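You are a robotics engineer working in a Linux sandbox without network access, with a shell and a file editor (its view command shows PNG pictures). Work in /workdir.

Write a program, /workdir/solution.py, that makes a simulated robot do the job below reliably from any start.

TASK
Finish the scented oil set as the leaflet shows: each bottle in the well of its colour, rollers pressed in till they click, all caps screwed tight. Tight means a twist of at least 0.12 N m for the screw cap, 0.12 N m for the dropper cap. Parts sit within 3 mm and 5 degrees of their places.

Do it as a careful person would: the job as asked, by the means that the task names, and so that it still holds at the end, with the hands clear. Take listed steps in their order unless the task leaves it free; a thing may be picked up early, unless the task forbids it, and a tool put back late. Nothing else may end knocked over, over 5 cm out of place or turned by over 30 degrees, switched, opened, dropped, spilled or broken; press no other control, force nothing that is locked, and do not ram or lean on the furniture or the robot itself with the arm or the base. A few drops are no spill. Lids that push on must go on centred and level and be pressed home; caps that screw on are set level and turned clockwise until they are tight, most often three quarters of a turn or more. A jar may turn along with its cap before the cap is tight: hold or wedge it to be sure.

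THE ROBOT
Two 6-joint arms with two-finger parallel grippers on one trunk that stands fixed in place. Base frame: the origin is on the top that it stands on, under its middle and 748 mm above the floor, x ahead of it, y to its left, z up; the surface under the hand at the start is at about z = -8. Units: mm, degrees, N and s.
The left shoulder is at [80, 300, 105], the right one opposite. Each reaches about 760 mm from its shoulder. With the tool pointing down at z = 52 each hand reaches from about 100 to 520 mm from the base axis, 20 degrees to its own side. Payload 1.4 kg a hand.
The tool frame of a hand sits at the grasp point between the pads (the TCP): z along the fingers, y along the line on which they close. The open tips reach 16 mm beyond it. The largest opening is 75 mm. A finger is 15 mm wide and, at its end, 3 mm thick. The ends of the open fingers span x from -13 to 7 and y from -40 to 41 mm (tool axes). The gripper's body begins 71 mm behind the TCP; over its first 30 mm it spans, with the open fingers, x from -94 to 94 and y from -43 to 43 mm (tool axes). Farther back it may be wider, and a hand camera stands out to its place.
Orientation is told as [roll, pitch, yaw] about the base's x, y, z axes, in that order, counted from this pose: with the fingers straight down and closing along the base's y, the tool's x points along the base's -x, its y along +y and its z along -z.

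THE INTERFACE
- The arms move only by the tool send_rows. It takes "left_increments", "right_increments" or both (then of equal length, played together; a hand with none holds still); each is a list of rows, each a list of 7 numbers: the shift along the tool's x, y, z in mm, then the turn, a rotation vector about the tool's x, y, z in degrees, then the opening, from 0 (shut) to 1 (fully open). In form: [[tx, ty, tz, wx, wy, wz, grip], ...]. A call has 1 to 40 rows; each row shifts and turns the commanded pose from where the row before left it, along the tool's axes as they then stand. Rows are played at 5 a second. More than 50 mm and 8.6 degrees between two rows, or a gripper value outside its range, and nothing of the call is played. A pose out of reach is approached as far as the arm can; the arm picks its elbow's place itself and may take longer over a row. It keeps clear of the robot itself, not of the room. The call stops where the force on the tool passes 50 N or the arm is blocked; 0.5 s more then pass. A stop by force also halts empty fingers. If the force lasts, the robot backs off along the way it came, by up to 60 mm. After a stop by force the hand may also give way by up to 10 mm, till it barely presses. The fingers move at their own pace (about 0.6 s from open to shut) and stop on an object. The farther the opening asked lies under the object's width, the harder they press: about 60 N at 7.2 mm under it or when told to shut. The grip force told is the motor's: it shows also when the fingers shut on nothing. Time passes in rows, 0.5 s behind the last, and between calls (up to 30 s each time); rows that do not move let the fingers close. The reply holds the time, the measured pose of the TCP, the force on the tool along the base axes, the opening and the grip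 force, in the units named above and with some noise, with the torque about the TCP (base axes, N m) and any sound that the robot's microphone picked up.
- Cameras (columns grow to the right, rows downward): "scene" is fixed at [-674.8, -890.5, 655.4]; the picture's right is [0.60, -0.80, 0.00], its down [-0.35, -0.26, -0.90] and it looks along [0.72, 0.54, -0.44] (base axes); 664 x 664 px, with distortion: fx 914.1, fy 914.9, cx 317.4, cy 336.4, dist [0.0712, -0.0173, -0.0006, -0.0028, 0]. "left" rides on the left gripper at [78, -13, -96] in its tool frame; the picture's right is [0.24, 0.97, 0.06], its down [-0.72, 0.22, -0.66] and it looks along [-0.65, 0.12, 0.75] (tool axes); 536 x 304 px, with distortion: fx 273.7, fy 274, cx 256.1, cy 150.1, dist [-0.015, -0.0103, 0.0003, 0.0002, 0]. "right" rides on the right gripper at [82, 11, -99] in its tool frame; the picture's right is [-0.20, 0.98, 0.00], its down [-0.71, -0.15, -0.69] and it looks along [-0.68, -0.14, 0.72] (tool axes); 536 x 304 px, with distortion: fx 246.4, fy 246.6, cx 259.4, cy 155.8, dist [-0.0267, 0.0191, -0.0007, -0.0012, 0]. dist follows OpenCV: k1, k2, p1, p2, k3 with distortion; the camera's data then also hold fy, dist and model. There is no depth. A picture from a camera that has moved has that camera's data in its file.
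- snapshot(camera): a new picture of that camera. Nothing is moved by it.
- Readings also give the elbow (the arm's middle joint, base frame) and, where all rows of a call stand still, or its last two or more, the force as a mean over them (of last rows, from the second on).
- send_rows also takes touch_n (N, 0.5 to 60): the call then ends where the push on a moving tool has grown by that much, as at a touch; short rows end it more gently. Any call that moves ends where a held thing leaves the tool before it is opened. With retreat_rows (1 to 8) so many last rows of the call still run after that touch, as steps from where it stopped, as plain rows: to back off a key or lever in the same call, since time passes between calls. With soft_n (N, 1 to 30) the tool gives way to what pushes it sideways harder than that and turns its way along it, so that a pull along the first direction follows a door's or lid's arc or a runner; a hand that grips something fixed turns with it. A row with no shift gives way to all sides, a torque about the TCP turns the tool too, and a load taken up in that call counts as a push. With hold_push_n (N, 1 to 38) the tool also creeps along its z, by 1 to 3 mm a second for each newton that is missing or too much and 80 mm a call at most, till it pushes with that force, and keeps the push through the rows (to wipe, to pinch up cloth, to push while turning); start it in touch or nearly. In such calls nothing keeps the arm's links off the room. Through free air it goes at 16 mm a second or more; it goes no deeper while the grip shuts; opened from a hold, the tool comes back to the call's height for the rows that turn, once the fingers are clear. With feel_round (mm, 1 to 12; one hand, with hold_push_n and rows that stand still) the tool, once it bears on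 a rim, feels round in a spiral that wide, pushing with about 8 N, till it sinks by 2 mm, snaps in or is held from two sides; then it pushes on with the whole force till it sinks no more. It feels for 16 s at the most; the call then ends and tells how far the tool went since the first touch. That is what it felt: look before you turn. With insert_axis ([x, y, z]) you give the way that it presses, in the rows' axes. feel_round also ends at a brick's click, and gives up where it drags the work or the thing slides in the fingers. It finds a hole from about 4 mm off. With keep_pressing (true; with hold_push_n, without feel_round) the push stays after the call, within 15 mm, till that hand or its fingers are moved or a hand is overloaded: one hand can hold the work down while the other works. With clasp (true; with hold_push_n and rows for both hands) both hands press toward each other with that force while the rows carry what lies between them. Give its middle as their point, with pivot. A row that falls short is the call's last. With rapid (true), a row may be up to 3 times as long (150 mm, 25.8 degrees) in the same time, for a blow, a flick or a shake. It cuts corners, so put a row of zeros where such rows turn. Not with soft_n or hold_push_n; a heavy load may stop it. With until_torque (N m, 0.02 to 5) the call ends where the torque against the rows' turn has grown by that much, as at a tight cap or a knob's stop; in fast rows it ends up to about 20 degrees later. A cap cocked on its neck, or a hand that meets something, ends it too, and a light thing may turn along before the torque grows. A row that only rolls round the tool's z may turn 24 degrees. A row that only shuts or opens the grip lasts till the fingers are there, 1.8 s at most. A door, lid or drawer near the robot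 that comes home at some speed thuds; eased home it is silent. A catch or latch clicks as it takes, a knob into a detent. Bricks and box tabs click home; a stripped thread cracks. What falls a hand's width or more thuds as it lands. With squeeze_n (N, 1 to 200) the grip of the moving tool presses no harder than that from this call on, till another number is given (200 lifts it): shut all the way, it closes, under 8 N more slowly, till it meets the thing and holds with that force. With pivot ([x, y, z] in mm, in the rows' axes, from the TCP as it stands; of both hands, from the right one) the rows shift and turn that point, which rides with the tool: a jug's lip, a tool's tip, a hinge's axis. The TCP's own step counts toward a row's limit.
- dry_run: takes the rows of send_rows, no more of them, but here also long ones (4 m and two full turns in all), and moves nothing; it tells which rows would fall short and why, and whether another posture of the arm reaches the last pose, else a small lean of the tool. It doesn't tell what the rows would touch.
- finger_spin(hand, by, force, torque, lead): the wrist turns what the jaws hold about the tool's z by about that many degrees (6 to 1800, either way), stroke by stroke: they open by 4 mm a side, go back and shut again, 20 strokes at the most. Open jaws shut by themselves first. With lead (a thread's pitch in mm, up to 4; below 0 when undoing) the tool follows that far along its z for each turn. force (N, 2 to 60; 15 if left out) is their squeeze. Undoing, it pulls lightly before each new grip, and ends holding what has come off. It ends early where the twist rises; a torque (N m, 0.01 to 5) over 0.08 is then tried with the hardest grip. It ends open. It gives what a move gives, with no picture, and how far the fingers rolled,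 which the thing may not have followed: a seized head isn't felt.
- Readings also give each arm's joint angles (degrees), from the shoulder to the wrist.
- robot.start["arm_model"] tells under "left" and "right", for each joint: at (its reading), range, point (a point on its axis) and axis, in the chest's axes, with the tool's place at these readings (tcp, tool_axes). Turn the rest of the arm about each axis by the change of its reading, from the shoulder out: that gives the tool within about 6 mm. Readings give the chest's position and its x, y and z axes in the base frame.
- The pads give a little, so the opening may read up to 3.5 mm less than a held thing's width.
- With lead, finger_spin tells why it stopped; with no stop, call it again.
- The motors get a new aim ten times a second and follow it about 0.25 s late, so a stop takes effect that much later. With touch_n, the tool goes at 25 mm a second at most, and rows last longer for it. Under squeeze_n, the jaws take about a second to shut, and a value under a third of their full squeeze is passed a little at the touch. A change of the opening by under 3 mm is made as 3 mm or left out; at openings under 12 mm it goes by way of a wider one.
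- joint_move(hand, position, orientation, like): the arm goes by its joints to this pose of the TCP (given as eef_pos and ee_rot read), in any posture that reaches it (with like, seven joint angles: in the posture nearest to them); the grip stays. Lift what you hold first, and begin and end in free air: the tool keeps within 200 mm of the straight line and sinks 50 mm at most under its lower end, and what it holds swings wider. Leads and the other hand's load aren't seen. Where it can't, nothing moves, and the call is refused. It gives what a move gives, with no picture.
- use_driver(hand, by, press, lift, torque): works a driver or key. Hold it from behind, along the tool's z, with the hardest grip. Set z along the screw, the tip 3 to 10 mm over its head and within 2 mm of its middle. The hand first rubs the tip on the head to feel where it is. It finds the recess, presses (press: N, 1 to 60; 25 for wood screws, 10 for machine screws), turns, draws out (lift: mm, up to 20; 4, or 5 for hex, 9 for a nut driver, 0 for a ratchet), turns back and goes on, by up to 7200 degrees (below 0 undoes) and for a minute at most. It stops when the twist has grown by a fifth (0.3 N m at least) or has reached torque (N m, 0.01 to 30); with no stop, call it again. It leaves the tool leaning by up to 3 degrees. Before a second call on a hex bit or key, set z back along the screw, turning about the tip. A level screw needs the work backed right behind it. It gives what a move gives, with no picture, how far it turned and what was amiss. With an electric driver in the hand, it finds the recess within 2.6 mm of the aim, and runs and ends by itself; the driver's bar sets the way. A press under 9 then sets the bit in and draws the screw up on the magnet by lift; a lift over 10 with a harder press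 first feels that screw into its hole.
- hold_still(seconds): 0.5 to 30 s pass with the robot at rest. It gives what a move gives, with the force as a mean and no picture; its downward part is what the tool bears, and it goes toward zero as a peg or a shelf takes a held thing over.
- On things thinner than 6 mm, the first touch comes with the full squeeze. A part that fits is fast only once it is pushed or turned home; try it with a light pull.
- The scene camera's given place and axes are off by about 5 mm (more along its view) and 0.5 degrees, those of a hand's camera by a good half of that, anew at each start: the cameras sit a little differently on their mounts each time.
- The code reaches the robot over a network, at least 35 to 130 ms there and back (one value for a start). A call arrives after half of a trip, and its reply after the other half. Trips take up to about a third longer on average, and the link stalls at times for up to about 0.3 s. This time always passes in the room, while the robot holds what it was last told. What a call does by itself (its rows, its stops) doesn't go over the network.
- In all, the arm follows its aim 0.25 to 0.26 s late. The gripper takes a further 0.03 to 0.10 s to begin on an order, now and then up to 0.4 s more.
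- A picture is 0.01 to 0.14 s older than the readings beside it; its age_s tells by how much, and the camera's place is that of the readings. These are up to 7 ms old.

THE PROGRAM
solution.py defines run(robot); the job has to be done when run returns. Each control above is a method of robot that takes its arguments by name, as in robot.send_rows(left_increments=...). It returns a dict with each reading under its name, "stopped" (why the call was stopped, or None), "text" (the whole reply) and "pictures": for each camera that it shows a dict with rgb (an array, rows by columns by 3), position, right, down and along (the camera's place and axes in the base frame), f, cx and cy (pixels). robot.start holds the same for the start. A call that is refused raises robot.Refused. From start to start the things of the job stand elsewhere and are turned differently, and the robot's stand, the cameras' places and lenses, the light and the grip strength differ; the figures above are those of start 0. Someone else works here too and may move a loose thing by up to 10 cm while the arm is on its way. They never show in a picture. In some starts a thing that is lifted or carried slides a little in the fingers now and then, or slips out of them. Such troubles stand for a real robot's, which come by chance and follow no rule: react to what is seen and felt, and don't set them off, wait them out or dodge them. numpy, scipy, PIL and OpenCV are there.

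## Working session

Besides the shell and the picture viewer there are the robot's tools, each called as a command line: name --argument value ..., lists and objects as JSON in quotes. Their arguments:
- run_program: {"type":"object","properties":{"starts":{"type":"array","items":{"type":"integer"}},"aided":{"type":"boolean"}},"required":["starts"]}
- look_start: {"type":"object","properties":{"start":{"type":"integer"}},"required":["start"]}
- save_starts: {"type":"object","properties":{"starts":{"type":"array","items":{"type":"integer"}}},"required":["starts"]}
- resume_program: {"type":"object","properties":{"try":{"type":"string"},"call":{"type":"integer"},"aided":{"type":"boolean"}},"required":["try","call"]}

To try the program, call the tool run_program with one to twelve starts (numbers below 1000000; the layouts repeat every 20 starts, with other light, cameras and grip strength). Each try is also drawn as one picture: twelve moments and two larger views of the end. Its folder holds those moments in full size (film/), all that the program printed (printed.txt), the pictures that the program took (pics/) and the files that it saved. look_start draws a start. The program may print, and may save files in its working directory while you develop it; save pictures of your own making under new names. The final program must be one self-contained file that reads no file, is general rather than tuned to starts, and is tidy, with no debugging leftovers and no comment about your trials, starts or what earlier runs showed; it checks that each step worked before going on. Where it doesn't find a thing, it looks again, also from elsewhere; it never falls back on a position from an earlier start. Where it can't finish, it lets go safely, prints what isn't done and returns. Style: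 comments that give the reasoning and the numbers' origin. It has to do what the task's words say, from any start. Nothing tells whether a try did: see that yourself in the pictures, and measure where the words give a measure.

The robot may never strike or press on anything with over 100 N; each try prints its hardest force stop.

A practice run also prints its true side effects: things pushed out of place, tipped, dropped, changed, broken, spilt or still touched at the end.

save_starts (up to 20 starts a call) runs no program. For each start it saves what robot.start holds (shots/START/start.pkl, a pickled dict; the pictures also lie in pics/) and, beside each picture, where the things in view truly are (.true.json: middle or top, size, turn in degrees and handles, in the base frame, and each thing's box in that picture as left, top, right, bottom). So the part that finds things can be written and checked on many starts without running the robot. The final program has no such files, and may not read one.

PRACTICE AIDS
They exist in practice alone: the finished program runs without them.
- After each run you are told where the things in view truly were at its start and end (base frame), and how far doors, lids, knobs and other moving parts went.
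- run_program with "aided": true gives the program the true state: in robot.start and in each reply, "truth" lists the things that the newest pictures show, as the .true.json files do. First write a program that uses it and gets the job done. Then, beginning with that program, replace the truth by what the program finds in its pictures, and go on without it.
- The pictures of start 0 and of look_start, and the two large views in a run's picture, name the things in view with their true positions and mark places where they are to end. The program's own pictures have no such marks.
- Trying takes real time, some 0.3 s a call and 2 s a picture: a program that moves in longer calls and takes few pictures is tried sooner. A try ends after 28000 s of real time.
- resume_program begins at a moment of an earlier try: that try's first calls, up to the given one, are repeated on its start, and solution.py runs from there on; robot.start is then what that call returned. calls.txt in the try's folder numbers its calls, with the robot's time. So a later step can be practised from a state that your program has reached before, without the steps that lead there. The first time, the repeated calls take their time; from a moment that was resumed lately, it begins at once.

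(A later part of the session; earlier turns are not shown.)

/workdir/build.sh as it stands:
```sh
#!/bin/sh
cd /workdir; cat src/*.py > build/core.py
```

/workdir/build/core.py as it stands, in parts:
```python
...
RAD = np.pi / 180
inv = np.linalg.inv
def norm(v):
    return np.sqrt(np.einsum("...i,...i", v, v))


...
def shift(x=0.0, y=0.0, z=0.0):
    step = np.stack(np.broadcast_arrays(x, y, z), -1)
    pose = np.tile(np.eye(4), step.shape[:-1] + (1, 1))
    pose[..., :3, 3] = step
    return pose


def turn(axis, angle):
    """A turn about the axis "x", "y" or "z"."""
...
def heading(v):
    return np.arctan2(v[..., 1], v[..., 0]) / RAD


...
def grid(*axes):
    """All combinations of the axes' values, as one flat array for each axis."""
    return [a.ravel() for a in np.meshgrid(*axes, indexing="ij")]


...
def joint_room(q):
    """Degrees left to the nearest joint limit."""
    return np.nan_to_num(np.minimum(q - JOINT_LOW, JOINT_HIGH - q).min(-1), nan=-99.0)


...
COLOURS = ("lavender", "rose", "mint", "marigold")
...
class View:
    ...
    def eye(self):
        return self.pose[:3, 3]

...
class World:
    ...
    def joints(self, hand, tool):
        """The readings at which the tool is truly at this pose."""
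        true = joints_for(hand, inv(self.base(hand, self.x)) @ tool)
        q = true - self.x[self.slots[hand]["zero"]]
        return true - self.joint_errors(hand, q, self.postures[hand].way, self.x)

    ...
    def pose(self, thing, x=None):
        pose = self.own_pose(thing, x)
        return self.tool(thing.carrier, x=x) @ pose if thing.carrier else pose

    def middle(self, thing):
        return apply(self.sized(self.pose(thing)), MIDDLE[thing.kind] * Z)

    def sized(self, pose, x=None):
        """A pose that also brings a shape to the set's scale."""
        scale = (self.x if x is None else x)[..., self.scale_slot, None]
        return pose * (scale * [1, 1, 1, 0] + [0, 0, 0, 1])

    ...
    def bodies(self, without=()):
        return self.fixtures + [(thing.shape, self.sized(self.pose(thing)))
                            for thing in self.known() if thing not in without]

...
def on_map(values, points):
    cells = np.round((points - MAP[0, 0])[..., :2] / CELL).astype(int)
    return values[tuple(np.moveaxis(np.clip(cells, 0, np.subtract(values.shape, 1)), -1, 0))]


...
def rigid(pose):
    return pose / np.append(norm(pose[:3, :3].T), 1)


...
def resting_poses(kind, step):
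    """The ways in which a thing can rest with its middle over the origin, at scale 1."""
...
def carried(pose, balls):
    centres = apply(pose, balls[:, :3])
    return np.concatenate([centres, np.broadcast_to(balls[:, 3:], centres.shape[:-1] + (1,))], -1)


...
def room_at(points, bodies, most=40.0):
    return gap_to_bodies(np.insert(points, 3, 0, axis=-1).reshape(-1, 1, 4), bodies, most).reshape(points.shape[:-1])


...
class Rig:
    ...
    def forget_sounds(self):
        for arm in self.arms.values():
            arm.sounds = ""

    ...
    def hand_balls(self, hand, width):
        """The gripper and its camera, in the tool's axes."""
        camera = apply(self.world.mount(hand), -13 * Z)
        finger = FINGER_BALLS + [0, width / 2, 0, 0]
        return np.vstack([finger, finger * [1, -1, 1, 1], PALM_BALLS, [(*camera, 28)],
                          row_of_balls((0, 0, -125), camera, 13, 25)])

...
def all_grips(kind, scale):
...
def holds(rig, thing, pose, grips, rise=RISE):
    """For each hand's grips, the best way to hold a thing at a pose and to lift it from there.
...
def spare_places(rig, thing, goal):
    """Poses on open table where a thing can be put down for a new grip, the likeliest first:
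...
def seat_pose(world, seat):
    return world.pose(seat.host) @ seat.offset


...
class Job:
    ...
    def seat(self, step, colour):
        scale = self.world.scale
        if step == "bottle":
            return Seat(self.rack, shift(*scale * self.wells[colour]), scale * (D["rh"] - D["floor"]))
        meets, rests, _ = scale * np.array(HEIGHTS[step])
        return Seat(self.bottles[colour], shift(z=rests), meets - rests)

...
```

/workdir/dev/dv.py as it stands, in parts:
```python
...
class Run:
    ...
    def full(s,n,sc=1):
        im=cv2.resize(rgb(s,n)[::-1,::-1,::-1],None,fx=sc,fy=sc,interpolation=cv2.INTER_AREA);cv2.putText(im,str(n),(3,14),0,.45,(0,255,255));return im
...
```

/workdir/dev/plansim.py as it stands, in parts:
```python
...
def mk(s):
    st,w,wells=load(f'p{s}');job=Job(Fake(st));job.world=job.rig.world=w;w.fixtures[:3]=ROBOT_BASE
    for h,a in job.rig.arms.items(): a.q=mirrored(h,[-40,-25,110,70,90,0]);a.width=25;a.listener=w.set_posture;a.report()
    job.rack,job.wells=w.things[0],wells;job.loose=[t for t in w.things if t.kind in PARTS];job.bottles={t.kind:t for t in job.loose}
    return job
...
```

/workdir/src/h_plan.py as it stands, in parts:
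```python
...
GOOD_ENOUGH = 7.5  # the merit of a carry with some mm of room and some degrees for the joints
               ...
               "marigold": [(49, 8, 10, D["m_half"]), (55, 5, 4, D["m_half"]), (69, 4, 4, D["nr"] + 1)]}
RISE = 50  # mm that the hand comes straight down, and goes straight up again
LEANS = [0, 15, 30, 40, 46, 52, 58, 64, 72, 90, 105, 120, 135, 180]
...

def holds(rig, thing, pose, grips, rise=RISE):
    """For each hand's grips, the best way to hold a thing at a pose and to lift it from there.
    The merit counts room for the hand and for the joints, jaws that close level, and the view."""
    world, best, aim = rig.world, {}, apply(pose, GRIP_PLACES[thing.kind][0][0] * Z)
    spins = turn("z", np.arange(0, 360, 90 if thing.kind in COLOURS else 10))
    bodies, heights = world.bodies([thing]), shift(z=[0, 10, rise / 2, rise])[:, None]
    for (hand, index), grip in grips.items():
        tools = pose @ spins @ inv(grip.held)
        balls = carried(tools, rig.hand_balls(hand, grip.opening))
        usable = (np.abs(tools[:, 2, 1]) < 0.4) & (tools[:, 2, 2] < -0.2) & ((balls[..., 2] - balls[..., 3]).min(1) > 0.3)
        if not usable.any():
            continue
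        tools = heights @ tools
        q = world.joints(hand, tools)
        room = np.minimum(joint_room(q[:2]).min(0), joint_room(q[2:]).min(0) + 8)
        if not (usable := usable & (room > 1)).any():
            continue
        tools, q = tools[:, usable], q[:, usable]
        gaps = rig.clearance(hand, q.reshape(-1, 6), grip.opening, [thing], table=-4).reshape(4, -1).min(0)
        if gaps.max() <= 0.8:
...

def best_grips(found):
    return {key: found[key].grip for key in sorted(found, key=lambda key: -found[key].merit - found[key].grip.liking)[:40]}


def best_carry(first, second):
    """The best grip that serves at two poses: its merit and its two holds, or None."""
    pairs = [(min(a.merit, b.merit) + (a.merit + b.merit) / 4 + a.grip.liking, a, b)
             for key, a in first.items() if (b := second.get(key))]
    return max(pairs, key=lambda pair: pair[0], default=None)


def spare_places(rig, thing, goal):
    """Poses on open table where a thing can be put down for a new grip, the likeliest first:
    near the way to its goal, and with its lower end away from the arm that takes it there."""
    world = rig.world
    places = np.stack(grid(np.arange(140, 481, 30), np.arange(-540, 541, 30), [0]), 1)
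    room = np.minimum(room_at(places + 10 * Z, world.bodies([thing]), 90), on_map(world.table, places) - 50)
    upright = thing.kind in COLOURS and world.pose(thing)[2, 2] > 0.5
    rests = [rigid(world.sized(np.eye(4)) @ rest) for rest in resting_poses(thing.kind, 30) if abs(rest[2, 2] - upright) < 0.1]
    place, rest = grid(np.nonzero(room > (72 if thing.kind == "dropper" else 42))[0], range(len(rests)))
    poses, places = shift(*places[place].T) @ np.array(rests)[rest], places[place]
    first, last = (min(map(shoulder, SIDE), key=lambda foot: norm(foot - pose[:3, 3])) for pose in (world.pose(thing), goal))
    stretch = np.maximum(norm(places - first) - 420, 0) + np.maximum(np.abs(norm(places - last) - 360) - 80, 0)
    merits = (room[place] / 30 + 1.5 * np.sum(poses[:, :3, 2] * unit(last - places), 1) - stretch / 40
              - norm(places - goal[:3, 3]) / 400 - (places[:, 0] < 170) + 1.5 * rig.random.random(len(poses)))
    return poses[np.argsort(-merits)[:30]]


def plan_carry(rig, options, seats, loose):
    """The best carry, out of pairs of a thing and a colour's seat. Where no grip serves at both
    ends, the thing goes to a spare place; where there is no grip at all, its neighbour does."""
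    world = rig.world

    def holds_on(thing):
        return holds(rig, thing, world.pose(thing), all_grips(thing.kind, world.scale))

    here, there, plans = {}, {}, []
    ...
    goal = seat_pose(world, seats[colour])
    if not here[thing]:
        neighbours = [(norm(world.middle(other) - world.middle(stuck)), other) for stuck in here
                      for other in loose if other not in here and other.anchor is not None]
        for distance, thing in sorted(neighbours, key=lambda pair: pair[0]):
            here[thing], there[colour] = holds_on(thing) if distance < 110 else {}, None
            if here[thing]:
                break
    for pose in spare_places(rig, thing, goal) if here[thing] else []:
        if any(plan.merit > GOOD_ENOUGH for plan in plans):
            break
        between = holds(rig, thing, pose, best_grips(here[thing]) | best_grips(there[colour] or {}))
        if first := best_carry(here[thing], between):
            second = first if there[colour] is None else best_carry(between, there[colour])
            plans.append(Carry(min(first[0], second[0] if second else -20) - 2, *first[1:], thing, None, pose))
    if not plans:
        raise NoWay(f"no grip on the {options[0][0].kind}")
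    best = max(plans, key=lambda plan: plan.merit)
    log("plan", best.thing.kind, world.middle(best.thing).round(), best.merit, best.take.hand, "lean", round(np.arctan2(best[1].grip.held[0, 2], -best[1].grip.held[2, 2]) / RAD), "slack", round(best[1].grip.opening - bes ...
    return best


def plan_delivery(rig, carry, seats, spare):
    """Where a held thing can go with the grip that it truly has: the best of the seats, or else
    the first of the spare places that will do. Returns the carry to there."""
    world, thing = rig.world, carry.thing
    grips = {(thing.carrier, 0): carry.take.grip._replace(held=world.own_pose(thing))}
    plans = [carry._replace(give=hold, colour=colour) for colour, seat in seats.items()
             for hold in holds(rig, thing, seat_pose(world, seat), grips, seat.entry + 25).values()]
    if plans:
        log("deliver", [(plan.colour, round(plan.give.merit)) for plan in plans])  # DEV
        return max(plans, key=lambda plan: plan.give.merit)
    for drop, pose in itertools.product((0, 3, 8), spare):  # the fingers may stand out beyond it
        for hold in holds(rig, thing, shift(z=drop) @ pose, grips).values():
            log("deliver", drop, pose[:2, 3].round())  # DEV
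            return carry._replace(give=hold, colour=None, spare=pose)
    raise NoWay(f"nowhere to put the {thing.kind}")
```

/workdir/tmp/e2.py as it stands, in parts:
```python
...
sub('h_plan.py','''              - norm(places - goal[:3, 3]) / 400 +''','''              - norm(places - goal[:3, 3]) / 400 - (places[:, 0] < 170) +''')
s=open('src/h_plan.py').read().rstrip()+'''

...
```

```bash
cd /workdir; cat src/i_skill.py src/k_job.py
```

```text
# ----------------------------------------------------------------------------------------
# Taking things and putting them down.
# ----------------------------------------------------------------------------------------
CARRY_SQUEEZE = 25  # N
# How well the pose of a thing is known between the pads, and on a bottle.
IN_HAND, ON_BOTTLE = [1.2, 0.25, 1.2, 0.7, 1.5, 0.7], [0.6, 0.6, 2, 0, 0, 0]
# Where a thing goes: a pose in its host's axes, and the height over it at which the two meet.
Seat = collections.namedtuple("Seat", "host offset entry")


class Lost(Setback):
    """A thing isn't where it was: it has been moved, or it has slipped from the fingers."""

    def __init__(self, thing):
        super().__init__(f"the {thing.kind} isn't where it was")
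        self.thing = thing


def seat_pose(world, seat):
    return world.pose(seat.host) @ seat.offset


def table_seat(world, rack, pose):
    return Seat(rack, inv(world.pose(rack)) @ pose, 0)


def still_there(world, view, thing):
    """Check on a loose thing, which may have rolled or been nudged a little."""
    world.put(thing, world.pose(thing), thing.spread)
    score = track(world, view, thing)
    if score is None or score > SEEN:
        return True
    poses = variants(thing.kind, world.sized(world.pose(thing)), np.arange(-20, 21, 5))
    found = best_pose([view], thing.kind, poses, world.bodies([thing]), 10, 1.0)
    log("  again", found.score, (found.pose - poses[4])[:3, 3])  # DEV
    if found.score > FOUND:
        world.put(thing, rigid(found.pose), thing.spread)
    return found.score > SEEN


def approach(rig, thing, hold, loose=False):
    """Bring the open fingers down round a thing, with a look at it at every stage."""
    world, hand = rig.world, hold.hand

    def tool(height):
        return shift(z=height) @ world.pose(thing) @ hold.spin @ inv(hold.grip.held)

    top = apply(world.sized(world.pose(thing)), thing.shape.bounds.corners)[:, 2].max()
    clear = top - apply(tool(0), TIP_MIDDLE)[2] + 9
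    rig.park(OTHER[hand])
    rig.go(hand, rig.nearest_posture(hand, tool(clear + 25)))
    rig.arms[hand].grip(hold.grip.opening)
    rig.arms[hand].at_work = True
    for height in (clear, 0):
        view = observe(rig, hand)
        if not loose:
            track(world, view, thing)
        elif not still_there(world, view, thing):
            raise Lost(thing)
        if not height:
            rig.settle(hand, tool(clear), (1.5, 1.5, 3, 2, 2, 2), TIP_MIDDLE)
        rig.slide(hand, tool(height + 1.5), 5)
    track(world, observe(rig, hand), thing)
    rig.settle(hand, tool(0), (0.9, 0.9, 0.8, 2, 2, 2), TIP_MIDDLE)
    if norm(rig.miss(hand, tool(0), TIP_MIDDLE)[:3]) > 3.5:  # a finger has landed on something
        raise Lost(thing)


def check_held(rig, thing, hold):
    least = hold.grip.width - 5 if hold.grip.firm else 3  # the pads give a little
    if not least < rig.arms[hold.hand].width < hold.grip.width + 2:
        raise Lost(thing)


def close_on(rig, thing, hold, squeeze):
    rig.arms[hold.hand].grip(0, squeeze_n=squeeze)
    check_held(rig, thing, hold)


def pick_up(rig, thing, hold):
    world, hand = rig.world, hold.hand
    approach(rig, thing, hold, loose=True)
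    close_on(rig, thing, hold, CARRY_SQUEEZE)
    log("gripped", rig.arms[hand].width, hold.grip.width)  # DEV
    # The pads centre and square the thing. In their own plane it stays as it was.
    pads = shift(*TIP_MIDDLE)
    off = as_six(inv(world.tool(hand) @ pads) @ world.pose(thing) @ hold.spin @ inv(hold.grip.held) @ pads)
    held = pads @ nudge(off * [1, 0, 1, 0, 1, 0]) @ inv(pads) @ hold.grip.held
    world.put(thing, held, IN_HAND, hand)
    rig.lift(hand, RISE + 20)


def watch(rig, hand, point, slants, sides=()):
    """Bring the other camera to where it sees a point at this hand, best along the line on which
    the jaws close: it then shows just what the hand's own camera can't tell. `sides` are the
    places from which it has looked before."""
    world, other = rig.world, OTHER[hand]
    q, eyes = rig.viewpoints(other, point, [180, 200, 230, 280, 340, 420, 520], slants)
    bodies = world.bodies([thing for thing in world.known() if thing.carrier or norm((world.middle(thing) - point)[:2]) < 12])
    spots = point + circle(7, 0, 6)
    shown = np.mean([~hidden(spot, eyes, bodies + world.gripper(hand), 0) for spot in spots], 0)
    sight = np.abs(unit(eyes - point) @ world.tool(hand)[:3, 1])
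    unlike = np.min([angle_between(eyes - point, side - point) for side in sides] + [30 + 0 * shown], 0)
    merits = 8 * shown + 5 * sight + unlike / 12 - norm(eyes - point) / 40 - norm(q - rig.arms[other].q) / 200
    return rig.go_to_best(other, q, merits)


def find_in_hand(world, views, thing, swing, reach, sure):
    """Search for a held thing, which may have slid and swung between the pads. Where it fits
    much better elsewhere, start afresh on it there. Returns how well it fits."""
    tool, others = world.tool(thing.carrier), world.bodies([thing])
    pads, pose = tool @ shift(z=10), world.sized(world.pose(thing))
    stayed, slid = (match(views, thing.shape, pads @ turn("y", np.arange(-swing, swing + 1, 3)) @ inv(pads) @ pose,
                          others, reach, 0.75, tool[:3, [0, 2]].T) for swing, reach in ((3, 1.5), (swing, reach)))
    log("  inhand", stayed.score, slid.score, as_six(inv(pads) @ rigid(slid.pose) @ inv(rigid(pose)) @ pads)[[0, 2, 4]])  # DEV
    if slid.score > max(1.2 * stayed.score, sure):
        world.put(thing, inv(tool) @ rigid(slid.pose), IN_HAND, thing.carrier)
    return slid.score


def inspect(rig, thing):
    """Show a held part to the other camera, over bare table, to see how it sits between the pads."""
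    world, hand, views, places = rig.world, thing.carrier, [], []
    x, y, lean, roll = grid(np.arange(180, 381, 40), SIDE[hand] * np.arange(-140, 101, 40), [45, 55], [90, -90])
    tools = shift(x, y, 125)
    tools = tools @ turn("z", heading(tools[:, :3, 3] - shoulder(hand))) @ turn("y", -lean) @ turn("z", roll) @ DOWN
    behind = tools[:, :3, 3] - np.array([80, 125])[:, None, None] * tools[:, :3, 1] / tools[:, 2:3, 1]
    q = world.joints(hand, tools)
    merits = (room_at(behind, world.bodies([thing]), 70).min(0) / 25 + lean / 15 - np.hypot(x - 240, y) / 80
              - norm(q - rig.arms[hand].q) / 150)
    rig.park(OTHER[hand])
    if not rig.go_to_best(hand, q, np.where(joint_room(q) > 3, merits, -np.inf)):
        return
    while len(views) < 3 and watch(rig, hand, apply(world.tool(hand), 26 * Z), [10, 25, 40, 55], [view.eye for view in views]):
        views.append(rig.look(OTHER[hand]))
        world.fit_fingers(views[-1], hand)
        places.append(inv(world.tool(hand)) @ views[-1].pose)
    for view, place in zip(views, places):  # as each stood to the fingers
        view.pose, view.hands = world.tool(hand) @ place, world.gripper(hand)
    world.put(thing, world.own_pose(thing), IN_HAND, hand)
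    find_in_hand(world, views + [own := rig.look(hand)], thing, 42, 12, SEEN)
    for view in [own] + views[::-1]:
        if view is own or world.fit_fingers(view, hand):
            track(world, view, thing)
    rig.catch_up()
    rig.park(OTHER[hand])


def line_up(rig, thing, hold, seat, cameras):
    """Hold a thing just over its seat, as the cameras see the two."""
    world, hand = rig.world, hold.hand
    for round_ in range(3):
        views = [observe(rig, camera) for camera in cameras]
        for view in views:
            world.enter(view)
            if seat.host.kind != "rack":
                track(world, view, seat.host)
            if view.hand != hand:
                world.fit_fingers(view, hand)
        # From afar, a roller is too faint to tell from what is behind it.
        views = [view for view in views if thing.kind != "roller" or norm(view.eye - world.middle(thing)) < 300]
        if not round_:
            find_in_hand(world, views, thing, *((9, 6) if thing.kind == "roller" else (24, 12)), FOUND)
        for view in views:
            world.enter(view)
            track(world, view, thing)
        tool = shift(z=seat.entry + 4) @ seat_pose(world, seat) @ hold.spin @ inv(world.own_pose(thing))
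        if rig.clearance(hand, rig.nearest_posture(hand, tool)[None], without=[thing], table=-4) < 0:
            raise Setback(f"the {thing.kind} has slid in the fingers")
        if rig.settle(hand, tool, (1.5, 1.5, 2, 1.5, 1.5, 1.2), foot_of(world, thing)):
            break
        cameras = cameras[:1]


def foot_of(world, thing):
    """A held thing's lower end, in the tool's axes."""
    return apply(world.own_pose(thing), world.scale * thing.shape.bounds.corners[:, 2].min() * Z)


def height_over(world, thing, seat):
    return world.pose(thing)[2, 3] - seat_pose(world, seat)[2, 3]


def lower(rig, thing, hold, seat):
    """Lower a held thing till it bears. Just over the opening it goes on only when it is centred.
    Returns its height over the seat."""
    world, hand, foot = rig.world, hold.hand, foot_of(rig.world, thing)
    seated = seat_pose(world, seat) @ hold.spin @ inv(world.own_pose(thing))
    target, leeway = height_over(world, thing, seat), 0.4
    if target < seat.entry - 1:
        seated = shift(*-rig.miss(hand, seated, foot)[:2]) @ seated
    while target > -9 and (height := height_over(world, thing, seat)) < target + 4:
        if height < seat.entry - 2.5:
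            target -= 3
        elif height < seat.entry - 0.5 or norm(rig.miss(hand, seated, foot)[:2]) < leeway + max(height - seat.entry - 2, 0):
            target -= 1.2
        else:
            leeway += 0.06
        rig.steer(hand, shift(z=target) @ seated, (0.35, 0.35, 0.6, 0.8, 0.8, 0.8), foot,
                  contact=rig.arms[hand].lead_for(3 * Z, foot) * (height < seat.entry + 2))
        log("  lower", target, height_over(world, thing, seat), rig.miss(hand, seated, foot)[[0, 1, 3, 4, 5]], rig.arms[hand].sounds)  # DEV
    return height_over(world, thing, seat)


def tap_round(rig, thing, hold, seat):
    """A thing bears on the rim: tap it down at places ever farther out, each time with a little
    sideways rub, till it sinks. The fits leave less play than the cameras can resolve."""
    world, arm, foot = rig.world, rig.arms[hold.hand], foot_of(rig.world, thing)
    seated = seat_pose(world, seat) @ hold.spin @ inv(world.own_pose(thing))
    rim = min(height_over(world, thing, seat), seat.entry + 2)
    for count in range(22):
        around = turn("z", 137.5 * count)  # the golden angle spreads them evenly
        here, there = -rig.miss(arm.hand, seated, foot)[:3] * [1, 1, 0], apply(around, 0.45 * count ** 0.5 * X)
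        rub = apply(around, 0.7 * Y)
        way = np.array([here + 2 * Z, there - rub + 2 * Z, there - rub + Z, there - rub, there - Z, there + rub - 2 * Z, there - 4 * Z])
        arm.follow(list(rig.nearest_posture(arm.hand, shift(*(way + rim * Z).T) @ seated)), contact=None, **SOFT)
        log("  tap", there[:2], height_over(world, thing, seat), -rig.miss(arm.hand, seated, foot)[:2])  # DEV
        if height_over(world, thing, seat) < rim - 1.7:
            return True
    return False


def rock(rig, thing, hold, seat):
    """A thing that has entered may jam. Rock it round its foot, with a light push."""
    world, arm, foot = rig.world, rig.arms[hold.hand], foot_of(rig.world, thing)
    seated = seat_pose(world, seat) @ hold.spin @ inv(world.own_pose(thing))
    around = turn("z", 90 * np.arange(9))
    tilts = around @ turn("x", [1, 1.5, 2, 2.5, 3, 3.5, 3.5, 3.5, 0]) @ inv(around)
    tools = shift(*apply(world.tool(arm.hand), foot)) @ tilts @ shift(*-apply(seated, foot)) @ seated
    arm.follow(list(rig.nearest_posture(arm.hand, tools)), push=arm.lead_for(-4 * Z, foot), contact=None, **SOFT)
    log("  rock", height_over(world, thing, seat))  # DEV


def insert(rig, thing, hold, seat):
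    """Bring a lined-up thing down into its seat. Returns whether it is in far enough to stay."""
    height = lower(rig, thing, hold, seat)
    rim = max(height, seat.entry)
    if height > seat.entry - max(2.5, seat.entry / 4):
        if not tap_round(rig, thing, hold, seat):
            return False
        height = lower(rig, thing, hold, seat)
    for _ in range(3):
        if height > 2:
            rock(rig, thing, hold, seat)
            height = lower(rig, thing, hold, seat)
    return height < min(5.5, rim - 2.2) and (thing.kind in COLOURS or height > -5)  # else it went past the neck


def put_down(rig, thing, hold, seat):
    """Line a held thing up over its seat and lower it till it bears."""
    world, hand = rig.world, hold.hand
    above = shift(z=seat.entry) @ seat_pose(world, seat) @ hold.spin @ inv(world.own_pose(thing))
    rig.park(OTHER[hand])
    rig.go(hand, rig.nearest_posture(hand, shift(z=28) @ above))
    rig.slide(hand, shift(z=13) @ above, 5)
    watched = seat.entry and watch(rig, hand, apply(world.tool(hand), foot_of(world, thing)) - 5 * Z, [40, 52, 64, 74])
    check_held(rig, thing, hold)
    line_up(rig, thing, hold, seat, [OTHER[hand], hand] if watched else [hand])
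    if not seat.entry:
        lower(rig, thing, hold, seat)
    elif not insert(rig, thing, hold, seat):
        raise Setback(f"the {thing.kind} doesn't go in")
    log("down", thing.kind, height_over(world, thing, seat))  # DEV


def relax(rig, hand):
    """Stop pressing, or the hand would spring away as it opens."""
    arm = rig.arms[hand]
    arm.send([arm.q + arm.droop], **SOFT)


def let_go(rig, hand):
    world, arm, thing = rig.world, rig.arms[hand], rig.load(hand)
    relax(rig, hand)
    if thing:
        world.put(thing, world.pose(thing), ON_TABLE)
    arm.grip(arm.width + 9)
    rig.lift(hand, RISE)
    arm.at_work = False


# ----------------------------------------------------------------------------------------
# The job, in the leaflet's order: bottles, rollers, screw caps, dropper cap.
# ----------------------------------------------------------------------------------------
PARTS = {**dict.fromkeys(COLOURS, 1), "cap": 3, "dropper": 1, "roller": 3}  # big ones are sought first
# Heights over a bottle's foot at which a part first meets it, rests loosely, and is home.
HEIGHTS = {"roller": (76, 69.3, 68), "cap": (77.3, 63.3, 63.3 - THREAD), "dropper": (122, 67.8, 67.8 - THREAD)}
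STUCK = {"bottle": 2.5, "roller": 6, "cap": 4, "dropper": 4}  # higher over its rest, a part is put in anew
IN_WELL = [0.35, 0.35, 0.1, 0.2, 0.2, 1.2]  # the play of a bottle in its well
TRIES = 14  # for each part, regrips included


class Job:
    def __init__(self, robot):
        self.rig = Rig(robot)
        self.world = self.rig.world
        self.troubles = (Setback, robot.Refused)
        self.todo = {"bottle": list(COLOURS), "roller": list(COLOURS[:3]), "cap": list(COLOURS[:3]), "dropper": ["marigold"]}
        self.rack = self.wells = self.bottles = None
        self.loose = []  # the parts that aren't in place yet
        self.placed = {}  # the others, by step and colour
        self.carry, self.deliveries = None, 0  # the plan for what is in a hand, and the tries with that grip

    def survey(self):
        self.rack, views = calibrate(self.rig)
        map_room(self.world, self.rack, views)
        self.wells = read_labels(self.world, self.rack, views)
        self.loose = [self.world.add(kind) for kind, count in PARTS.items() for _ in range(count)]
        self.bottles = {thing.kind: thing for thing in self.loose if thing.kind in COLOURS}
        for kind in PARTS:
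            find(self.rig, [thing for thing in self.loose if thing.kind == kind], views)
        self.rig.park_both()

    def seat(self, step, colour):
        scale = self.world.scale
        if step == "bottle":
            return Seat(self.rack, shift(*scale * self.wells[colour]), scale * (D["rh"] - D["floor"]))
        meets, rests, _ = scale * np.array(HEIGHTS[step])
        return Seat(self.bottles[colour], shift(z=rests), meets - rests)

    def loosen(self, colour):
        """A bottle that has been touched may have shifted within its well's play."""
        self.world.put(self.bottles[colour], self.world.pose(self.bottles[colour]), IN_WELL)

    def take(self, step):
        """Pick up whichever part is easiest."""
        rig = self.rig
        things = [thing for thing in self.loose if thing.kind == step or step == "bottle" and thing.kind in COLOURS]
        for thing in sorted(things, key=lambda thing: thing.last_seen is None):
            if thing.anchor is None and (step == "bottle" or thing.last_seen is not None
                                         or all(other.anchor is None for other in things)):
                find_again(rig, thing)
        rig.park_both()
        seats = {colour: self.seat(step, colour) for colour in self.todo[step]}
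        options = [(thing, colour) for thing in things for colour in seats
                   if thing.anchor is not None and thing.kind in (step, colour)]
        if not options:
            raise Setback(f"no {step} was found")
        self.carry, self.deliveries = plan_carry(rig, options, seats, self.loose), 0
        pick_up(rig, self.carry.thing, self.carry.take)

    def deliver(self, step):
        """Take the held part to its place, or to where it can be gripped better."""
        rig, world, carry, thing = self.rig, self.world, self.carry, self.carry.thing
        self.deliveries += 1
        check_held(rig, thing, carry.take)
        if thing.kind not in COLOURS and (carry.colour or self.deliveries > 1):
            inspect(rig, thing)
        seats = {colour: self.seat(step, colour) for colour in self.todo[step]
                 if carry.colour and thing.kind in (step, colour) and self.deliveries <= 3}
        spare = [carry.spare] if carry.spare is not None and self.deliveries == 1 else []
        spare += list(spare_places(rig, thing, seat_pose(world, self.seat(step, self.todo[step][0]))))
        carry = plan_delivery(rig, carry, seats, spare)
        rig.forget_sounds()
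        put_down(rig, thing, carry.give, seats[carry.colour] if carry.colour else table_seat(world, self.rack, carry.spare))
        self.carry = None
        if carry.colour:
            self.loose.remove(thing)
            self.placed[step, carry.colour] = thing
        let_go(rig, carry.give.hand)
        if not carry.colour:
            world.lose(thing)  # it may roll

    def measure(self, step, colour):
        """Look at a part that was put in place. Returns how high it is over where it rests loosely."""
        world, thing = self.world, self.placed[step, colour]
        if step != "bottle":
            self.loosen(colour)
        seat, scores = self.seat(step, colour), []
        lowest = 0 if step == "bottle" else HEIGHTS[step][2] - HEIGHTS[step][1]
        world.put(thing, seat_pose(world, seat), [0.6, 0.6, 1 if step == "bottle" else 5, 0, 0, 1.5])
        for view in itertools.islice(views_round(self.rig, world.middle(thing) + 8 * Z, [180, 230, 290], 58), 4):
            if step != "bottle":
                track(world, view, seat.host)
            scores.append(track(world, view, thing) or 0)
            if sum(score > SEEN for score in scores) >= 2 and height_over(world, thing, seat) > lowest - 3:
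                self.rig.park_both()
                log("measure", step, colour, height_over(world, thing, seat))  # DEV
                return height_over(world, thing, seat)
        self.loose.append(self.placed.pop((step, colour)))
        raise Lost(thing)

    def finish(self, step, colour):
        """Press or screw a part home, and make sure that it is."""
        rig, thing = self.rig, self.placed[step, colour]
        height = self.measure(step, colour)
        if height > STUCK[step] and not rig.heard("snap"):
            self.loose.append(self.placed.pop((step, colour)))
            raise Setback(f"the {step} ({colour}) hasn't gone down")
        if step == "roller" and not rig.heard("snap"):
            press_in(rig, thing)
        if step in ("cap", "dropper"):
            depth = self.world.scale * THREAD
            screw_on(rig, thing, self.world.pose(thing)[2, 3] - height - depth)
            if self.measure(step, colour) > 2.5 - depth:
                raise Setback(f"the {colour} bottle's {step} is tight too high up")
        self.loosen(colour)
        self.todo[step].remove(colour)

    def recover(self, trouble, keep=True):
        """Take the hands out of the way. What has gone astray counts as lost; what is still held
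        is kept for another try."""
        print(f"Setback: {trouble}")
        log("SETBACK", trouble)  # DEV
        rig, world, astray = self.rig, self.world, getattr(trouble, "thing", None)
        if self.carry and (isinstance(trouble, Slipped) or not keep or not self.carry.thing.carrier):
            astray = self.carry.thing
        if astray in self.loose:
            world.lose(astray)
            self.carry = None
        # The hand that only watched goes first, as it stands in the other's way.
        for hand in sorted(SIDE, key=lambda hand: rig.arms[hand].at_work):
            with contextlib.suppress(*self.troubles):
                if self.carry and rig.load(hand):
                    relax(rig, hand)
                    rig.lift(hand, np.clip(175 - world.tool(hand)[2, 3], 0, 70))
                    continue
                if rig.arms[hand].at_work:
                    let_go(rig, hand)
                rig.park(hand)

    def do_one(self, step):
        self.rig.setbacks = 0
        for _ in range(TRIES):
            try:
                colour = next((colour for colour in self.todo[step] if (step, colour) in self.placed), None)
                checkpoint(self, "JOB " + step)  # DEV
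                if colour:
                    return self.finish(step, colour)
                if not self.carry:
                    self.take(step)
                self.deliver(step)
            except self.troubles as trouble:
                self.rig.setbacks += 1
                self.recover(trouble)
        raise Setback(f"gave up on a {step}")

    def work(self):
        if self.rack is None:  # DEV
            self.survey()
        for step, colours in self.todo.items():
            while colours:
                self.do_one(step)
        self.rig.park_both()


def run(robot):
    job = Job(robot)
    try:
        job.work()
    except job.troubles as trouble:
        job.recover(trouble, keep=False)
    left = [f"{step} ({colour})" for step, colours in job.todo.items() for colour in colours]
    print("Not done: " + ", ".join(left) if left else "The set is finished.")
```

```bash
cd /workdir; cat src/j_fasten.py; cat tmp/s_full.py; cat dev/sm; ./build.sh; export OMP_NUM_THREADS=1; (python3 dev/plansim.py sim "range(0,20,2)" > tmp/ps0.txt 2>&1 &) ; (python3 dev/plansim.py sim "range(1,20,2)" > tmp/ps1.txt 2>&1 &); sleep 1
```

```text
# ----------------------------------------------------------------------------------------
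# Pressing and screwing, with a grip from straight above: the wrist is too soft for it aslant.
# ----------------------------------------------------------------------------------------
FULL_SQUEEZE = 200  # N; this lifts the limit
MOST_PUSH = 42  # N: push fits take up to 32, friction takes some, and the robot stops at 50
TIGHT = 2 * 0.12  # N m: twice what is asked, as the reading scatters by 0.03
PITCH, THREAD = 2.1, 7.3  # mm that a cap sinks in one turn, and in all
SPIN_STEP = 6  # degrees a row


def stack_of(world, thing):
    """A bottle with all that is on it."""
    return [other for other in world.known() if other.kind not in ("rack", "holder")
            and norm((world.middle(other) - world.middle(thing))[:2]) < 10]


def upright_stroke(rig, thing):
    """The holds of the hand that can turn a thing farthest, clockwise as seen from above.
    Their merit is the room that the joints have left for pushing."""
    world, strokes = rig.world, []
    grip = side_grip(thing.kind, world.scale, 0, 11)
    spins = turn("z", -np.arange(0, 720, SPIN_STEP))
    tools = world.pose(thing) @ spins @ inv(grip.held)
    for hand, arm in rig.arms.items():
        upright, q = world.joints(hand, tools), rig.leaned(hand, tools)
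        good = (joint_room(upright) > -4) & (joint_room(q) > 0.2) & (np.abs(q[:, 5]) < JOINT_HIGH[5] - 3)
        if good.any():
            good[good] = rig.clearance(hand, q[good], grip.opening, stack_of(world, thing)) > 6
        merits = np.minimum(joint_room(upright), joint_room(upright + arm.lead_for(-MOST_PUSH * Z, TIP_MIDDLE, q)))
        for run in np.split(np.arange(len(good)), np.nonzero(~good)[0]):
            worth = np.sum(good[run] * np.minimum(joint_room(upright[run]) + 6, 12)) if len(run) else 0
            strokes.append((worth, [Hold(merits[k], hand, grip, spins[k]) for k in run if good[k]]))
    stroke = max(strokes, key=lambda stroke: stroke[0])[1]
    log("stroke", len(stroke), stroke and stroke[0].hand, np.round([hold.merit for hold in stroke[::6]]))  # DEV
    if len(stroke) < 5:
        raise NoWay(f"no grip from above on the {thing.kind}")
    return stroke


def press_in(rig, thing):
    """Push a roller ever harder, till it is heard to snap in."""
    world, hold = rig.world, max(upright_stroke(rig, thing), key=lambda hold: hold.merit)
    arm = rig.arms[hold.hand]
    approach(rig, thing, hold)
    close_on(rig, thing, hold, FULL_SQUEEZE)
    tool = world.tool(hold.hand)

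    def push(force):
        tool[2, 3] = world.tool(hold.hand)[2, 3]
        q = rig.leaned(hold.hand, tool)
        arm.send([q + arm.droop + arm.lead_for(-force * Z, TIP_MIDDLE, q)])
        log("  press", force, rig.miss(hold.hand, tool, TIP_MIDDLE)[:2], tool[2, 3], arm.force, arm.sounds)  # DEV

    for force in np.linspace(3, MOST_PUSH, 14):
        push(force)
        if rig.heard("snap"):
            break
    for share in (1, 0.6, 0.3, 0):  # the arm is bent, and has to straighten before it lets go
        push(share * force)
    let_go(rig, hold.hand)
    if not rig.heard("snap"):
        raise Setback("the roller didn't click")


def twist(rig, thing, hold, angles):
    """Take the hand through angles about a cap's axis, clockwise from a hold, with a light push.
    Returns the torque that is read against it."""
    world, arm = rig.world, rig.arms[hold.hand]
    tools = world.pose(thing) @ turn("z", -np.array(angles)) @ hold.spin @ inv(hold.grip.held)
    tools[:, 2, 3] = world.tool(hold.hand)[2, 3]
    path = rig.leaned(hold.hand, tools)
    arm.follow(list(path), push=arm.lead_for(-3 * Z, TIP_MIDDLE, path), contact=None)
    return arm.moment[2]


def screw_on(rig, thing, tight_height):
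    """Turn a cap stroke by stroke, with a grip that slips before it can strip the thread. Once
    the torque rises, go on in small steps with the full grip. The square well holds the bottle."""
    world, stroke = rig.world, upright_stroke(rig, thing)
    hold, span = stroke[0], SPIN_STEP * (len(stroke) - 1)
    arm, idle, torques, turned, snug_at = rig.arms[hold.hand], [0.07] * 3, [0, 0], 0, -np.inf
    approach(rig, thing, hold)
    while turned < 1.5 * 360 * THREAD / PITCH:
        angle = squeeze = 0
        while angle < span and np.mean(torques[-2:]) < TIGHT:
            snug = turned + angle < snug_at + 12
            wanted = FULL_SQUEEZE if snug or turned > 360 * THREAD / PITCH else CARRY_SQUEEZE + 5
            if squeeze < wanted:
                close_on(rig, thing, hold, squeeze := wanted)
            angles = np.minimum(angle + (np.array([2]) if snug else SPIN_STEP * np.arange(1, 5)), span)
            reading, angle = twist(rig, thing, hold, angles), angles[-1]
            torques.append(reading - np.median(idle))  # what the free cap reads is the wrist's friction
            if torques[-1] > 0.07:
                snug_at = turned + angle
            else:
                idle.append(reading)
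            if snug and len(torques) > 16 and np.percentile(torques[-16:], 20) > 0.65 * TIGHT:
                torques += [TIGHT] * 2  # the pads slip, but well over what is asked
        log("  stroke", turned, angle, arm.width, np.median(idle), (100 * np.array(torques[-24:])).astype(int) if snug_at > turned else "", arm.sounds)  # DEV
        turned += angle
        pose = world.pose(thing)
        pose[2, 3] = max(pose[2, 3] - world.scale * PITCH * angle / 360, tight_height)
        world.put(thing, pose, ON_BOTTLE)
        if np.mean(torques[-2:]) >= TIGHT:
            return let_go(rig, hold.hand)
        relax(rig, hold.hand)
        arm.grip(hold.grip.opening)
        tools = np.array([pose @ back.spin @ inv(hold.grip.held) for back in stroke[::-1]])
        arm.follow(list(rig.leaned(hold.hand, tools)))
        rig.settle(hold.hand, tools[-1], (1, 1, 1.5, 2.5, 2.5, 4), TIP_MIDDLE)
    raise Setback(f"the {thing.kind} doesn't get tight")
import sys;sys.path[:0]=['/workdir/build','/workdir/dev']
from go import *
CK=None
UNTIL=None
def run(robot):
    t=time.time();core.print=lambda *a:core.log('PRINT',*a)
    if CK: r,job=begin(robot,'/workdir/runs/'+CK)
    else: r=begin(robot);job=Job(r)
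    job.troubles=(Setback,);ck,lg,S=core.checkpoint,core.log,[]
    def checkpoint(o,l):
        ck(o,l)
        if r.n>2300 or len(S)>6 or sum('was found' in s or 'no grip' in s for s in S) or UNTIL and UNTIL in l: raise End('cut')
    def log(*a):
        lg(*a)
        if a[0]=='SETBACK': S.append(str(a[1]))
    core.checkpoint,core.log=checkpoint,log
    try: job.work()
    except (Setback,End) as e: print(e)
    ck(job,'END');print({k:v for k,v in job.todo.items() if v},round(time.time()-t))
#!/usr/bin/env python3
"""sm RUN [from to]: one-line story of a run"""
import sys,re,glob
for d in sorted(glob.glob('/workdir/runs/'+sys.argv[1]+('' if 'start' in sys.argv[1] else '_*'))):
    a,b=(int(x) for x in (sys.argv[2:]+['0','99999'][len(sys.argv)-2:]));o=[];taps=0;last=None
    for l in open(d+'/log.txt'):
        w=re.sub(r'[\[\]]',' ',l).split()
        if not w or not w[0].isdigit() or len(w)<2 or not a<=int(w[0])<=b: continue
        s=None
        if w[1]=='tap': taps+=1
        if w[1]=='plan': s=f"{w[2][:3]}>{w[17][:3] if len(w)==18 else 'spare'} {w[7][0]}{w[9]} m{float(w[6]):.0f}"
        if w[1]=='down' and taps: s=f'taps{taps}';taps=0
        if w[1]=='SETBACK': s='!'+' '.join(x for x in w[2:9] if x not in('the','arm','was','it','for'))+(f' taps{taps}' if taps else '');taps=0
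        if w[1]=='measure': s=f'h{float(w[4]):.1f}'
        if s and s!=last: o.append(s if s[0] in 'ht' else w[0]+':'+s)
        last=s or last
    print(d.split('/')[-1],' '.join(o))
```

```bash
cd /workdir; sleep 420; cat tmp/ps0.txt tmp/ps1.txt | cut -c1-400; cat tmp/p2.py; cat tmp/p1.py
```

```text
0 rol[ 212. -377.]>ros m5(2,5) rol[ 182. -249.]>spa m7(6,6) 54s
2 lav[320. 555.]>spa m6(5,5) 35s
4 47s
6 none roller 42s
8 31s
10 35s
12 mar[330. 434.]>spa m-22(5,5) !!bottle[438. 556.] !!bottle[375. 593.] !!bottle[436. 237.] none roller 40s
14 39s
16 29s
18 34s
1 rol[ 386. -259.]>spa m6(5,6) cap[  22. -172.]>spa m2(3,6) 51s
3 33s
5 cap[ 135. -208.]>spa m6(3,6) 47s
7 mar[ 64. 419.]>spa m6(6,7) 44s
9 rol[390.  86.]>spa m3(4,6) rol[348. -85.]>spa m5(5,6) 53s
11 rol[ 372. -146.]>spa m5(4,6) 55s
13 rol[286.   8.]>spa m6(6,6) 46s
15 32s
17 33s
import sys;sys.path[:0]=['/workdir/dev']
from plansim import *
for s,k,step,col in eval(sys.argv[1]):
    job=mk(s);w=job.world;rig=job.rig;t=[x for x in job.loose if x.kind==k][0];G=all_grips(k,w.scale)
    if step!='bottle':
        for c in COLOURS: w.put(job.bottles[c],seat_pose(w,job.seat('bottle',c)),ON_TABLE)
    seat=job.seat(step,col);P=seat_pose(w,seat)
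    print(s,k,P[:3,3].round(),'table',on_map(w.table,P[:3,3]).round(),on_map(w.table,w.middle(t)).round(),'here',len(holds(rig,t,w.pose(t),G)),'there',len(holds(rig,t,P,G,seat.entry+25)),[f[0].bounds.corners[[0,1,2,3]].round().astype(int).tolist() for f in w.fixtures[3:]])
import sys;sys.path[:0]=['/workdir/dev']
from plansim import *
C=[]
for s,ps in eval(sys.argv[1]).items():
    c=load(s);job=mk(s);w=job.world;V=c['views']+c['close']
    for p in ps:
        p=np.array([*p,10.]);v=best_views(V,p+10*Z,[],1)[0];im=crop(v,p,70,340,w);cv2.putText(im,f'{s} {p[:2]}',(3,14),0,.45,(0,255,255));C.append(im)
C+=[0*im]*(-len(C)%4)
cv2.imwrite('tmp/a.png',np.vstack([np.hstack(C[i:i+4]) for i in range(0,len(C),4)]))
```

```bash
cd /workdir; cat tmp/ps1.txt | tail -1; cat > tmp/p3.py <<'E'
import sys;sys.path[:0]=['/workdir/dev']
from plansim import *
job=mk(12);w=job.world;rig=job.rig
print('rack',w.pose(job.rack)[:3,3].round(),heading(w.pose(job.rack)[:3,0]))
for t in job.loose: print(t.kind,w.middle(t).round(),w.pose(t)[:3,2].round(2))
for k in COLOURS:
    t=job.bottles[k];G=all_grips(k,w.scale);seat=job.seat('bottle',k);P=seat_pose(w,seat)
    H=holds(rig,t,w.pose(t),G);T=holds(rig,t,P,{a:b for a,b in G.items() if b.firm},seat.entry+25)
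    ln=lambda g:round(np.arctan2(g.held[0,2],-g.held[2,2])/RAD)
    print(k,P[:3,3].round(),'here',sorted({(h.hand[0],ln(h.grip)) for h in H.values()}),'\n  there',sorted({(h.hand[0],ln(h.grip)) for h in T.values()}))
    S=spare_places(rig,t,P);print('  ',[(*s[:2,3].round().astype(int).tolist(),int(heading(s[:3,2]))) for s in S[:8]])
E
python3 tmp/p3.py; ls shots/12/pics
```

```text
19 36s
rack [291. 288.   0.] 0.26652116036948126
lavender [438. 556.  13.] [1. 0. 0.]
rose [375. 593.  13.] [0.93 0.37 0.  ]
mint [436. 237.  13.] [0.99 0.1  0.  ]
marigold [330. 434.  17.] [ 0.98 -0.21  0.  ]
cap [303.   6.  12.] [-0.98  0.21  0.  ]
cap [ 262. -182.   16.] [0. 0. 1.]
cap [386. 184.  16.] [0. 0. 1.]
dropper [288.  77.  13.] [ 0.59 -0.81  0.  ]
roller [ 81. -24.   8.] [ 0.5  -0.87  0.  ]
roller [385. -22.   8.] [-0.17 -0.98  0.  ]
lavender [299. 384.   6.] here [('l', -135), ('l', -120), ('l', -105), ('l', -100)] 
  there [('l', -60), ('l', -58), ('l', -52), ('l', -46), ('l', -40), ('l', -30), ('l', -20), ('l', -15), ('l', 0), ('l', 15), ('l', 20), ('l', 30), ('l', 40)]
   [(216, 568, -120), (438, 346, -149), (472, 330, 180), (186, 568, -120), (246, 568, -120), (200, 572, -90), (468, 344, 150), (154, 568, -59)]
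rose [300. 320.   6.] here [('l', -135), ('l', -120), ('l', -105), ('l', -100)] 
  there [('l', -40), ('l', -30), ('l', -20), ('l', -15), ('l', 0), ('l', 15), ('l', 20), ('l', 30), ('l', 40)]
   [(468, 376, -149), (246, 568, -120), (216, 568, -120), (468, 346, -149), (186, 538, -120), (456, 388, -120), (320, 572, -90), (468, 374, 150)]
mint [300. 256.   6.] here [('l', -120), ('l', -105), ('l', -100), ('l', -90)] 
  there [('l', -52), ('l', -46), ('l', -40), ('l', -30), ('l', -20), ('l', -15), ('l', 0), ('l', 15), ('l', 20), ('l', 30), ('l', 40), ('r', -52), ('r', -46), ('r', -40)]
   [(472, 300, 180), (216, 2, 119), (442, 330, 180), (468, 286, -149), (468, 314, 150), (468, 316, -149), (472, 360, 180), (258, 556, -149)]
marigold [300. 192.   6.] here [('l', -120), ('l', -105), ('l', -100), ('l', -90), ('l', -80), ('l', -72)] 
  there [('l', -60), ('l', -58), ('l', -52), ('l', -46), ('l', -40), ('l', -30), ('l', -20), ('l', -15), ('l', 0), ('l', 15), ('l', 20), ('l', 30), ('l', 40), ('l', 46), ('r', -52), ('r', -46), ('r', -40), ('r', -30)]
   [(438, 406, -149), (200, -2, 90), (200, -32, 90), (468, 346, -149), (170, -122, 90), (216, 2, 119), (276, 568, -120), (228, 14, 150)]
000_left.json
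000_left.png
000_left.true.json
000_right.json
000_right.png
000_right.true.json
000_scene.json
000_scene.png
000_scene.true.json
```

```bash
cd /workdir; cat dev/ed.py; cat > tmp/e.py <<'E'
import sys;sys.path[:0]=['/workdir/dev']
from ed import *
f='src/h_plan.py'
s=open(f).read()
a=s.index('def holds(');b=s.index('    """For each hand')
s=s[:a]+'''def from_above_table(rig, hand, grip, tools):
    """Which poses of the tool have the jaws about level and the whole hand over the table."""
    balls = carried(tools, rig.hand_balls(hand, grip.opening))
    return (np.abs(tools[:, 2, 1]) < 0.4) & (tools[:, 2, 2] < -0.2) & ((balls[..., 2] - balls[..., 3]).min(1) > 0.3)


'''+s[a:]
s=s.replace('''        balls = carried(tools, rig.hand_balls(hand, grip.opening))
        usable = (np.abs(tools[:, 2, 1]) < 0.4) & (tools[:, 2, 2] < -0.2) & ((balls[..., 2] - balls[..., 3]).min(1) > 0.3)
        if not usable.any():
''','''        if not (usable := from_above_table(rig, hand, grip, tools)).any():
''')
a=s.index('def best_grips(');b=s.index('def best_carry(')
s=s[:a]+'''def best_grips(rig, found, pose):
    """The best grips of some holds, of those that also suit a thing that rests like this."""
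    ranked = sorted(found.items(), key=lambda item: -item[1].merit - item[1].grip.liking)
    return dict([(key, hold.grip) for key, hold in ranked
                 if from_above_table(rig, hold.hand, hold.grip, pose @ QUARTERS @ inv(hold.grip.held)).any()][:24])


'''+s[b:]
a=s.index('def spare_places(');b=s.index('def plan_carry(')
s=s[:a]+'''def open_rests(world, thing):
    """The poses in which a thing may be put down over the origin."""
    upright = thing.kind in COLOURS and world.pose(thing)[2, 2] > 0.5
    return np.array([rigid(world.sized(np.eye(4)) @ rest) for rest in resting_poses(thing.kind, 30)
                     if abs(rest[2, 2] - upright) < 0.05])


def spare_places(rig, thing, goal, *legs):
    """Poses on open table where a thing can be put down for a new grip, the likeliest first: near
    its goal, and in easy reach for the grips that bring it there and for those that take it on."""
    world, rests = rig.world, open_rests(rig.world, thing)
    places = np.stack(grid(np.arange(140, 501, 36), np.arange(-576, 577, 36), [0]), 1)
    room = np.minimum(room_at(places + 10 * Z, world.bodies([thing]), 90), on_map(world.table, places) - 50)
    place, rest = grid(np.nonzero(room > (72 if thing.kind == "dropper" else 42))[0], range(len(rests)))
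    poses, places = shift(*places[place].T) @ rests[rest], places[place]
    merits = room[place] / 30 - norm(places - goal[:3, 3]) / 400 - (places[:, 0] < 170) + rig.random.random(len(poses))
    for grips, weight in zip(legs, (3, 1)):
        best = np.full(len(poses), -40.0)
        for (hand, _), grip in grips.items():
            to_tools = QUARTERS @ inv(grip.held)
            for to_tool in to_tools[from_above_table(rig, hand, grip, shift(z=8) @ rests[0] @ to_tools)]:
                best = np.maximum(best, joint_room(world.joints(hand, poses @ to_tool)))
        merits += np.minimum(best, 16) / 8 + 2 * weight * (best > 2)
    return poses[np.argsort(-merits)[:25]]


'''+s[b:]
a=s.index('    for pose in spare_places(');b=s.index('        if first := ')
s=s[:a]+'''    legs = [best_grips(rig, found, open_rests(world, thing)[0]) for found in (here[thing], there[colour] or {})]
    for pose in spare_places(rig, thing, goal, *legs) if legs[0] else []:
        if any(plan.merit > GOOD_ENOUGH for plan in plans):
            break
        between = holds(rig, thing, pose, legs[0] | legs[1])
'''+s[b:]
s=s.replace('''def plan_delivery(rig, carry, seats, spare):''','''def plan_delivery(rig, carry, seats, goal):''')
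s=s.replace('''    the first of the spare places that will do.''','''    the first spare place that will do.''')
s=s.replace('''    for drop, pose in itertools.product((0, 3, 8), spare):''','''    spare = [carry.spare] * (carry.spare is not None) + list(spare_places(rig, thing, goal, grips))
    for drop, pose in itertools.product((0, 3, 8), spare):''')
s=s.replace('''RISE = 50''','''QUARTERS = turn("z", [0, 90, 180, 270])
RISE = 50''')
s=s.replace('''turn("z", np.arange(0, 360, 90 if thing.kind in COLOURS else 10))''','''QUARTERS if thing.kind in COLOURS else turn("z", np.arange(0, 360, 10))''')
open(f,'w').write(s)
f='src/k_job.py';s=open(f).read()
a=s.index('        spare = [carry.spare]');b=s.index('        rig.forget_sounds()')
s=s[:a]+'''        self.carry = carry._replace(spare=None)  # a second try goes elsewhere
        carry = plan_delivery(rig, carry, seats, seat_pose(world, self.seat(step, self.todo[step][0])))
'''+s[b:]
open(f,'w').write(s)
E
python3 tmp/e.py; ./build.sh; export OMP_NUM_THREADS=1; (python3 dev/plansim.py sim "[12,0,14]" | cut -c1-400 &  python3 dev/plansim.py sim "[1,9,2]" | cut -c1-400; wait)
```

```text
def sub(f,a,b,n=1):
    p='/workdir/src/'+f if '/' not in f else f;s=open(p).read()
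    assert s.count(a)>=1,('missing',a)
    assert n==0 or s.count(a)==n,('count',s.count(a),a)
    open(p,'w').write(s.replace(a,b))
def between(f,a,b,new):
    p='/workdir/src/'+f if '/' not in f else f;s=open(p).read();i=s.index(a);j=s.index(b,i+len(a)) if b else len(s)
    open(p,'w').write(s[:i]+new+s[j:])
def setdims(d):
    import re
    p='/workdir/src/c_shapes.py';s=open(p).read()
    for k,v in d.items(): s,n=re.subn(r'(?<![\w"])%s=-?[\d.]+(?=[,)])'%k,'%s=%g'%(k,round(float(v),2)),s,count=1);assert n==1,k
    open(p,'w').write(s)
12 ros[375. 593.]>spa m-22(6,6) ros[428. 432.]>spa m-22(6,6) ros[428. 360.]>spa m-22(6,6) ros[428. 360.]>spa m-22(6,6) ros[428. 360.]>spa m-22(6,6) ros[428. 360.]>spa m-22(6,6) ros[428. 360.]>spa m-22(6,6) ros[428. 360.]>spa m-22(6,6) rol[385. -22.]>spa m5(4,6) none roller !!cap[ 262. -182.] !!cap[386. 184.] 40s
0 rol[ 212. -377.]>ros m5(2,5) rol[ 182. -249.]>spa m7(6,6) 49s
14 40s
1 rol[ 386. -259.]>spa m6(5,6) cap[  22. -172.]>spa m2(3,6) 52s
9 rol[390.  86.]>spa m4(5,6) rol[348. -85.]>spa m2(3,6) 56s
2 32s
```

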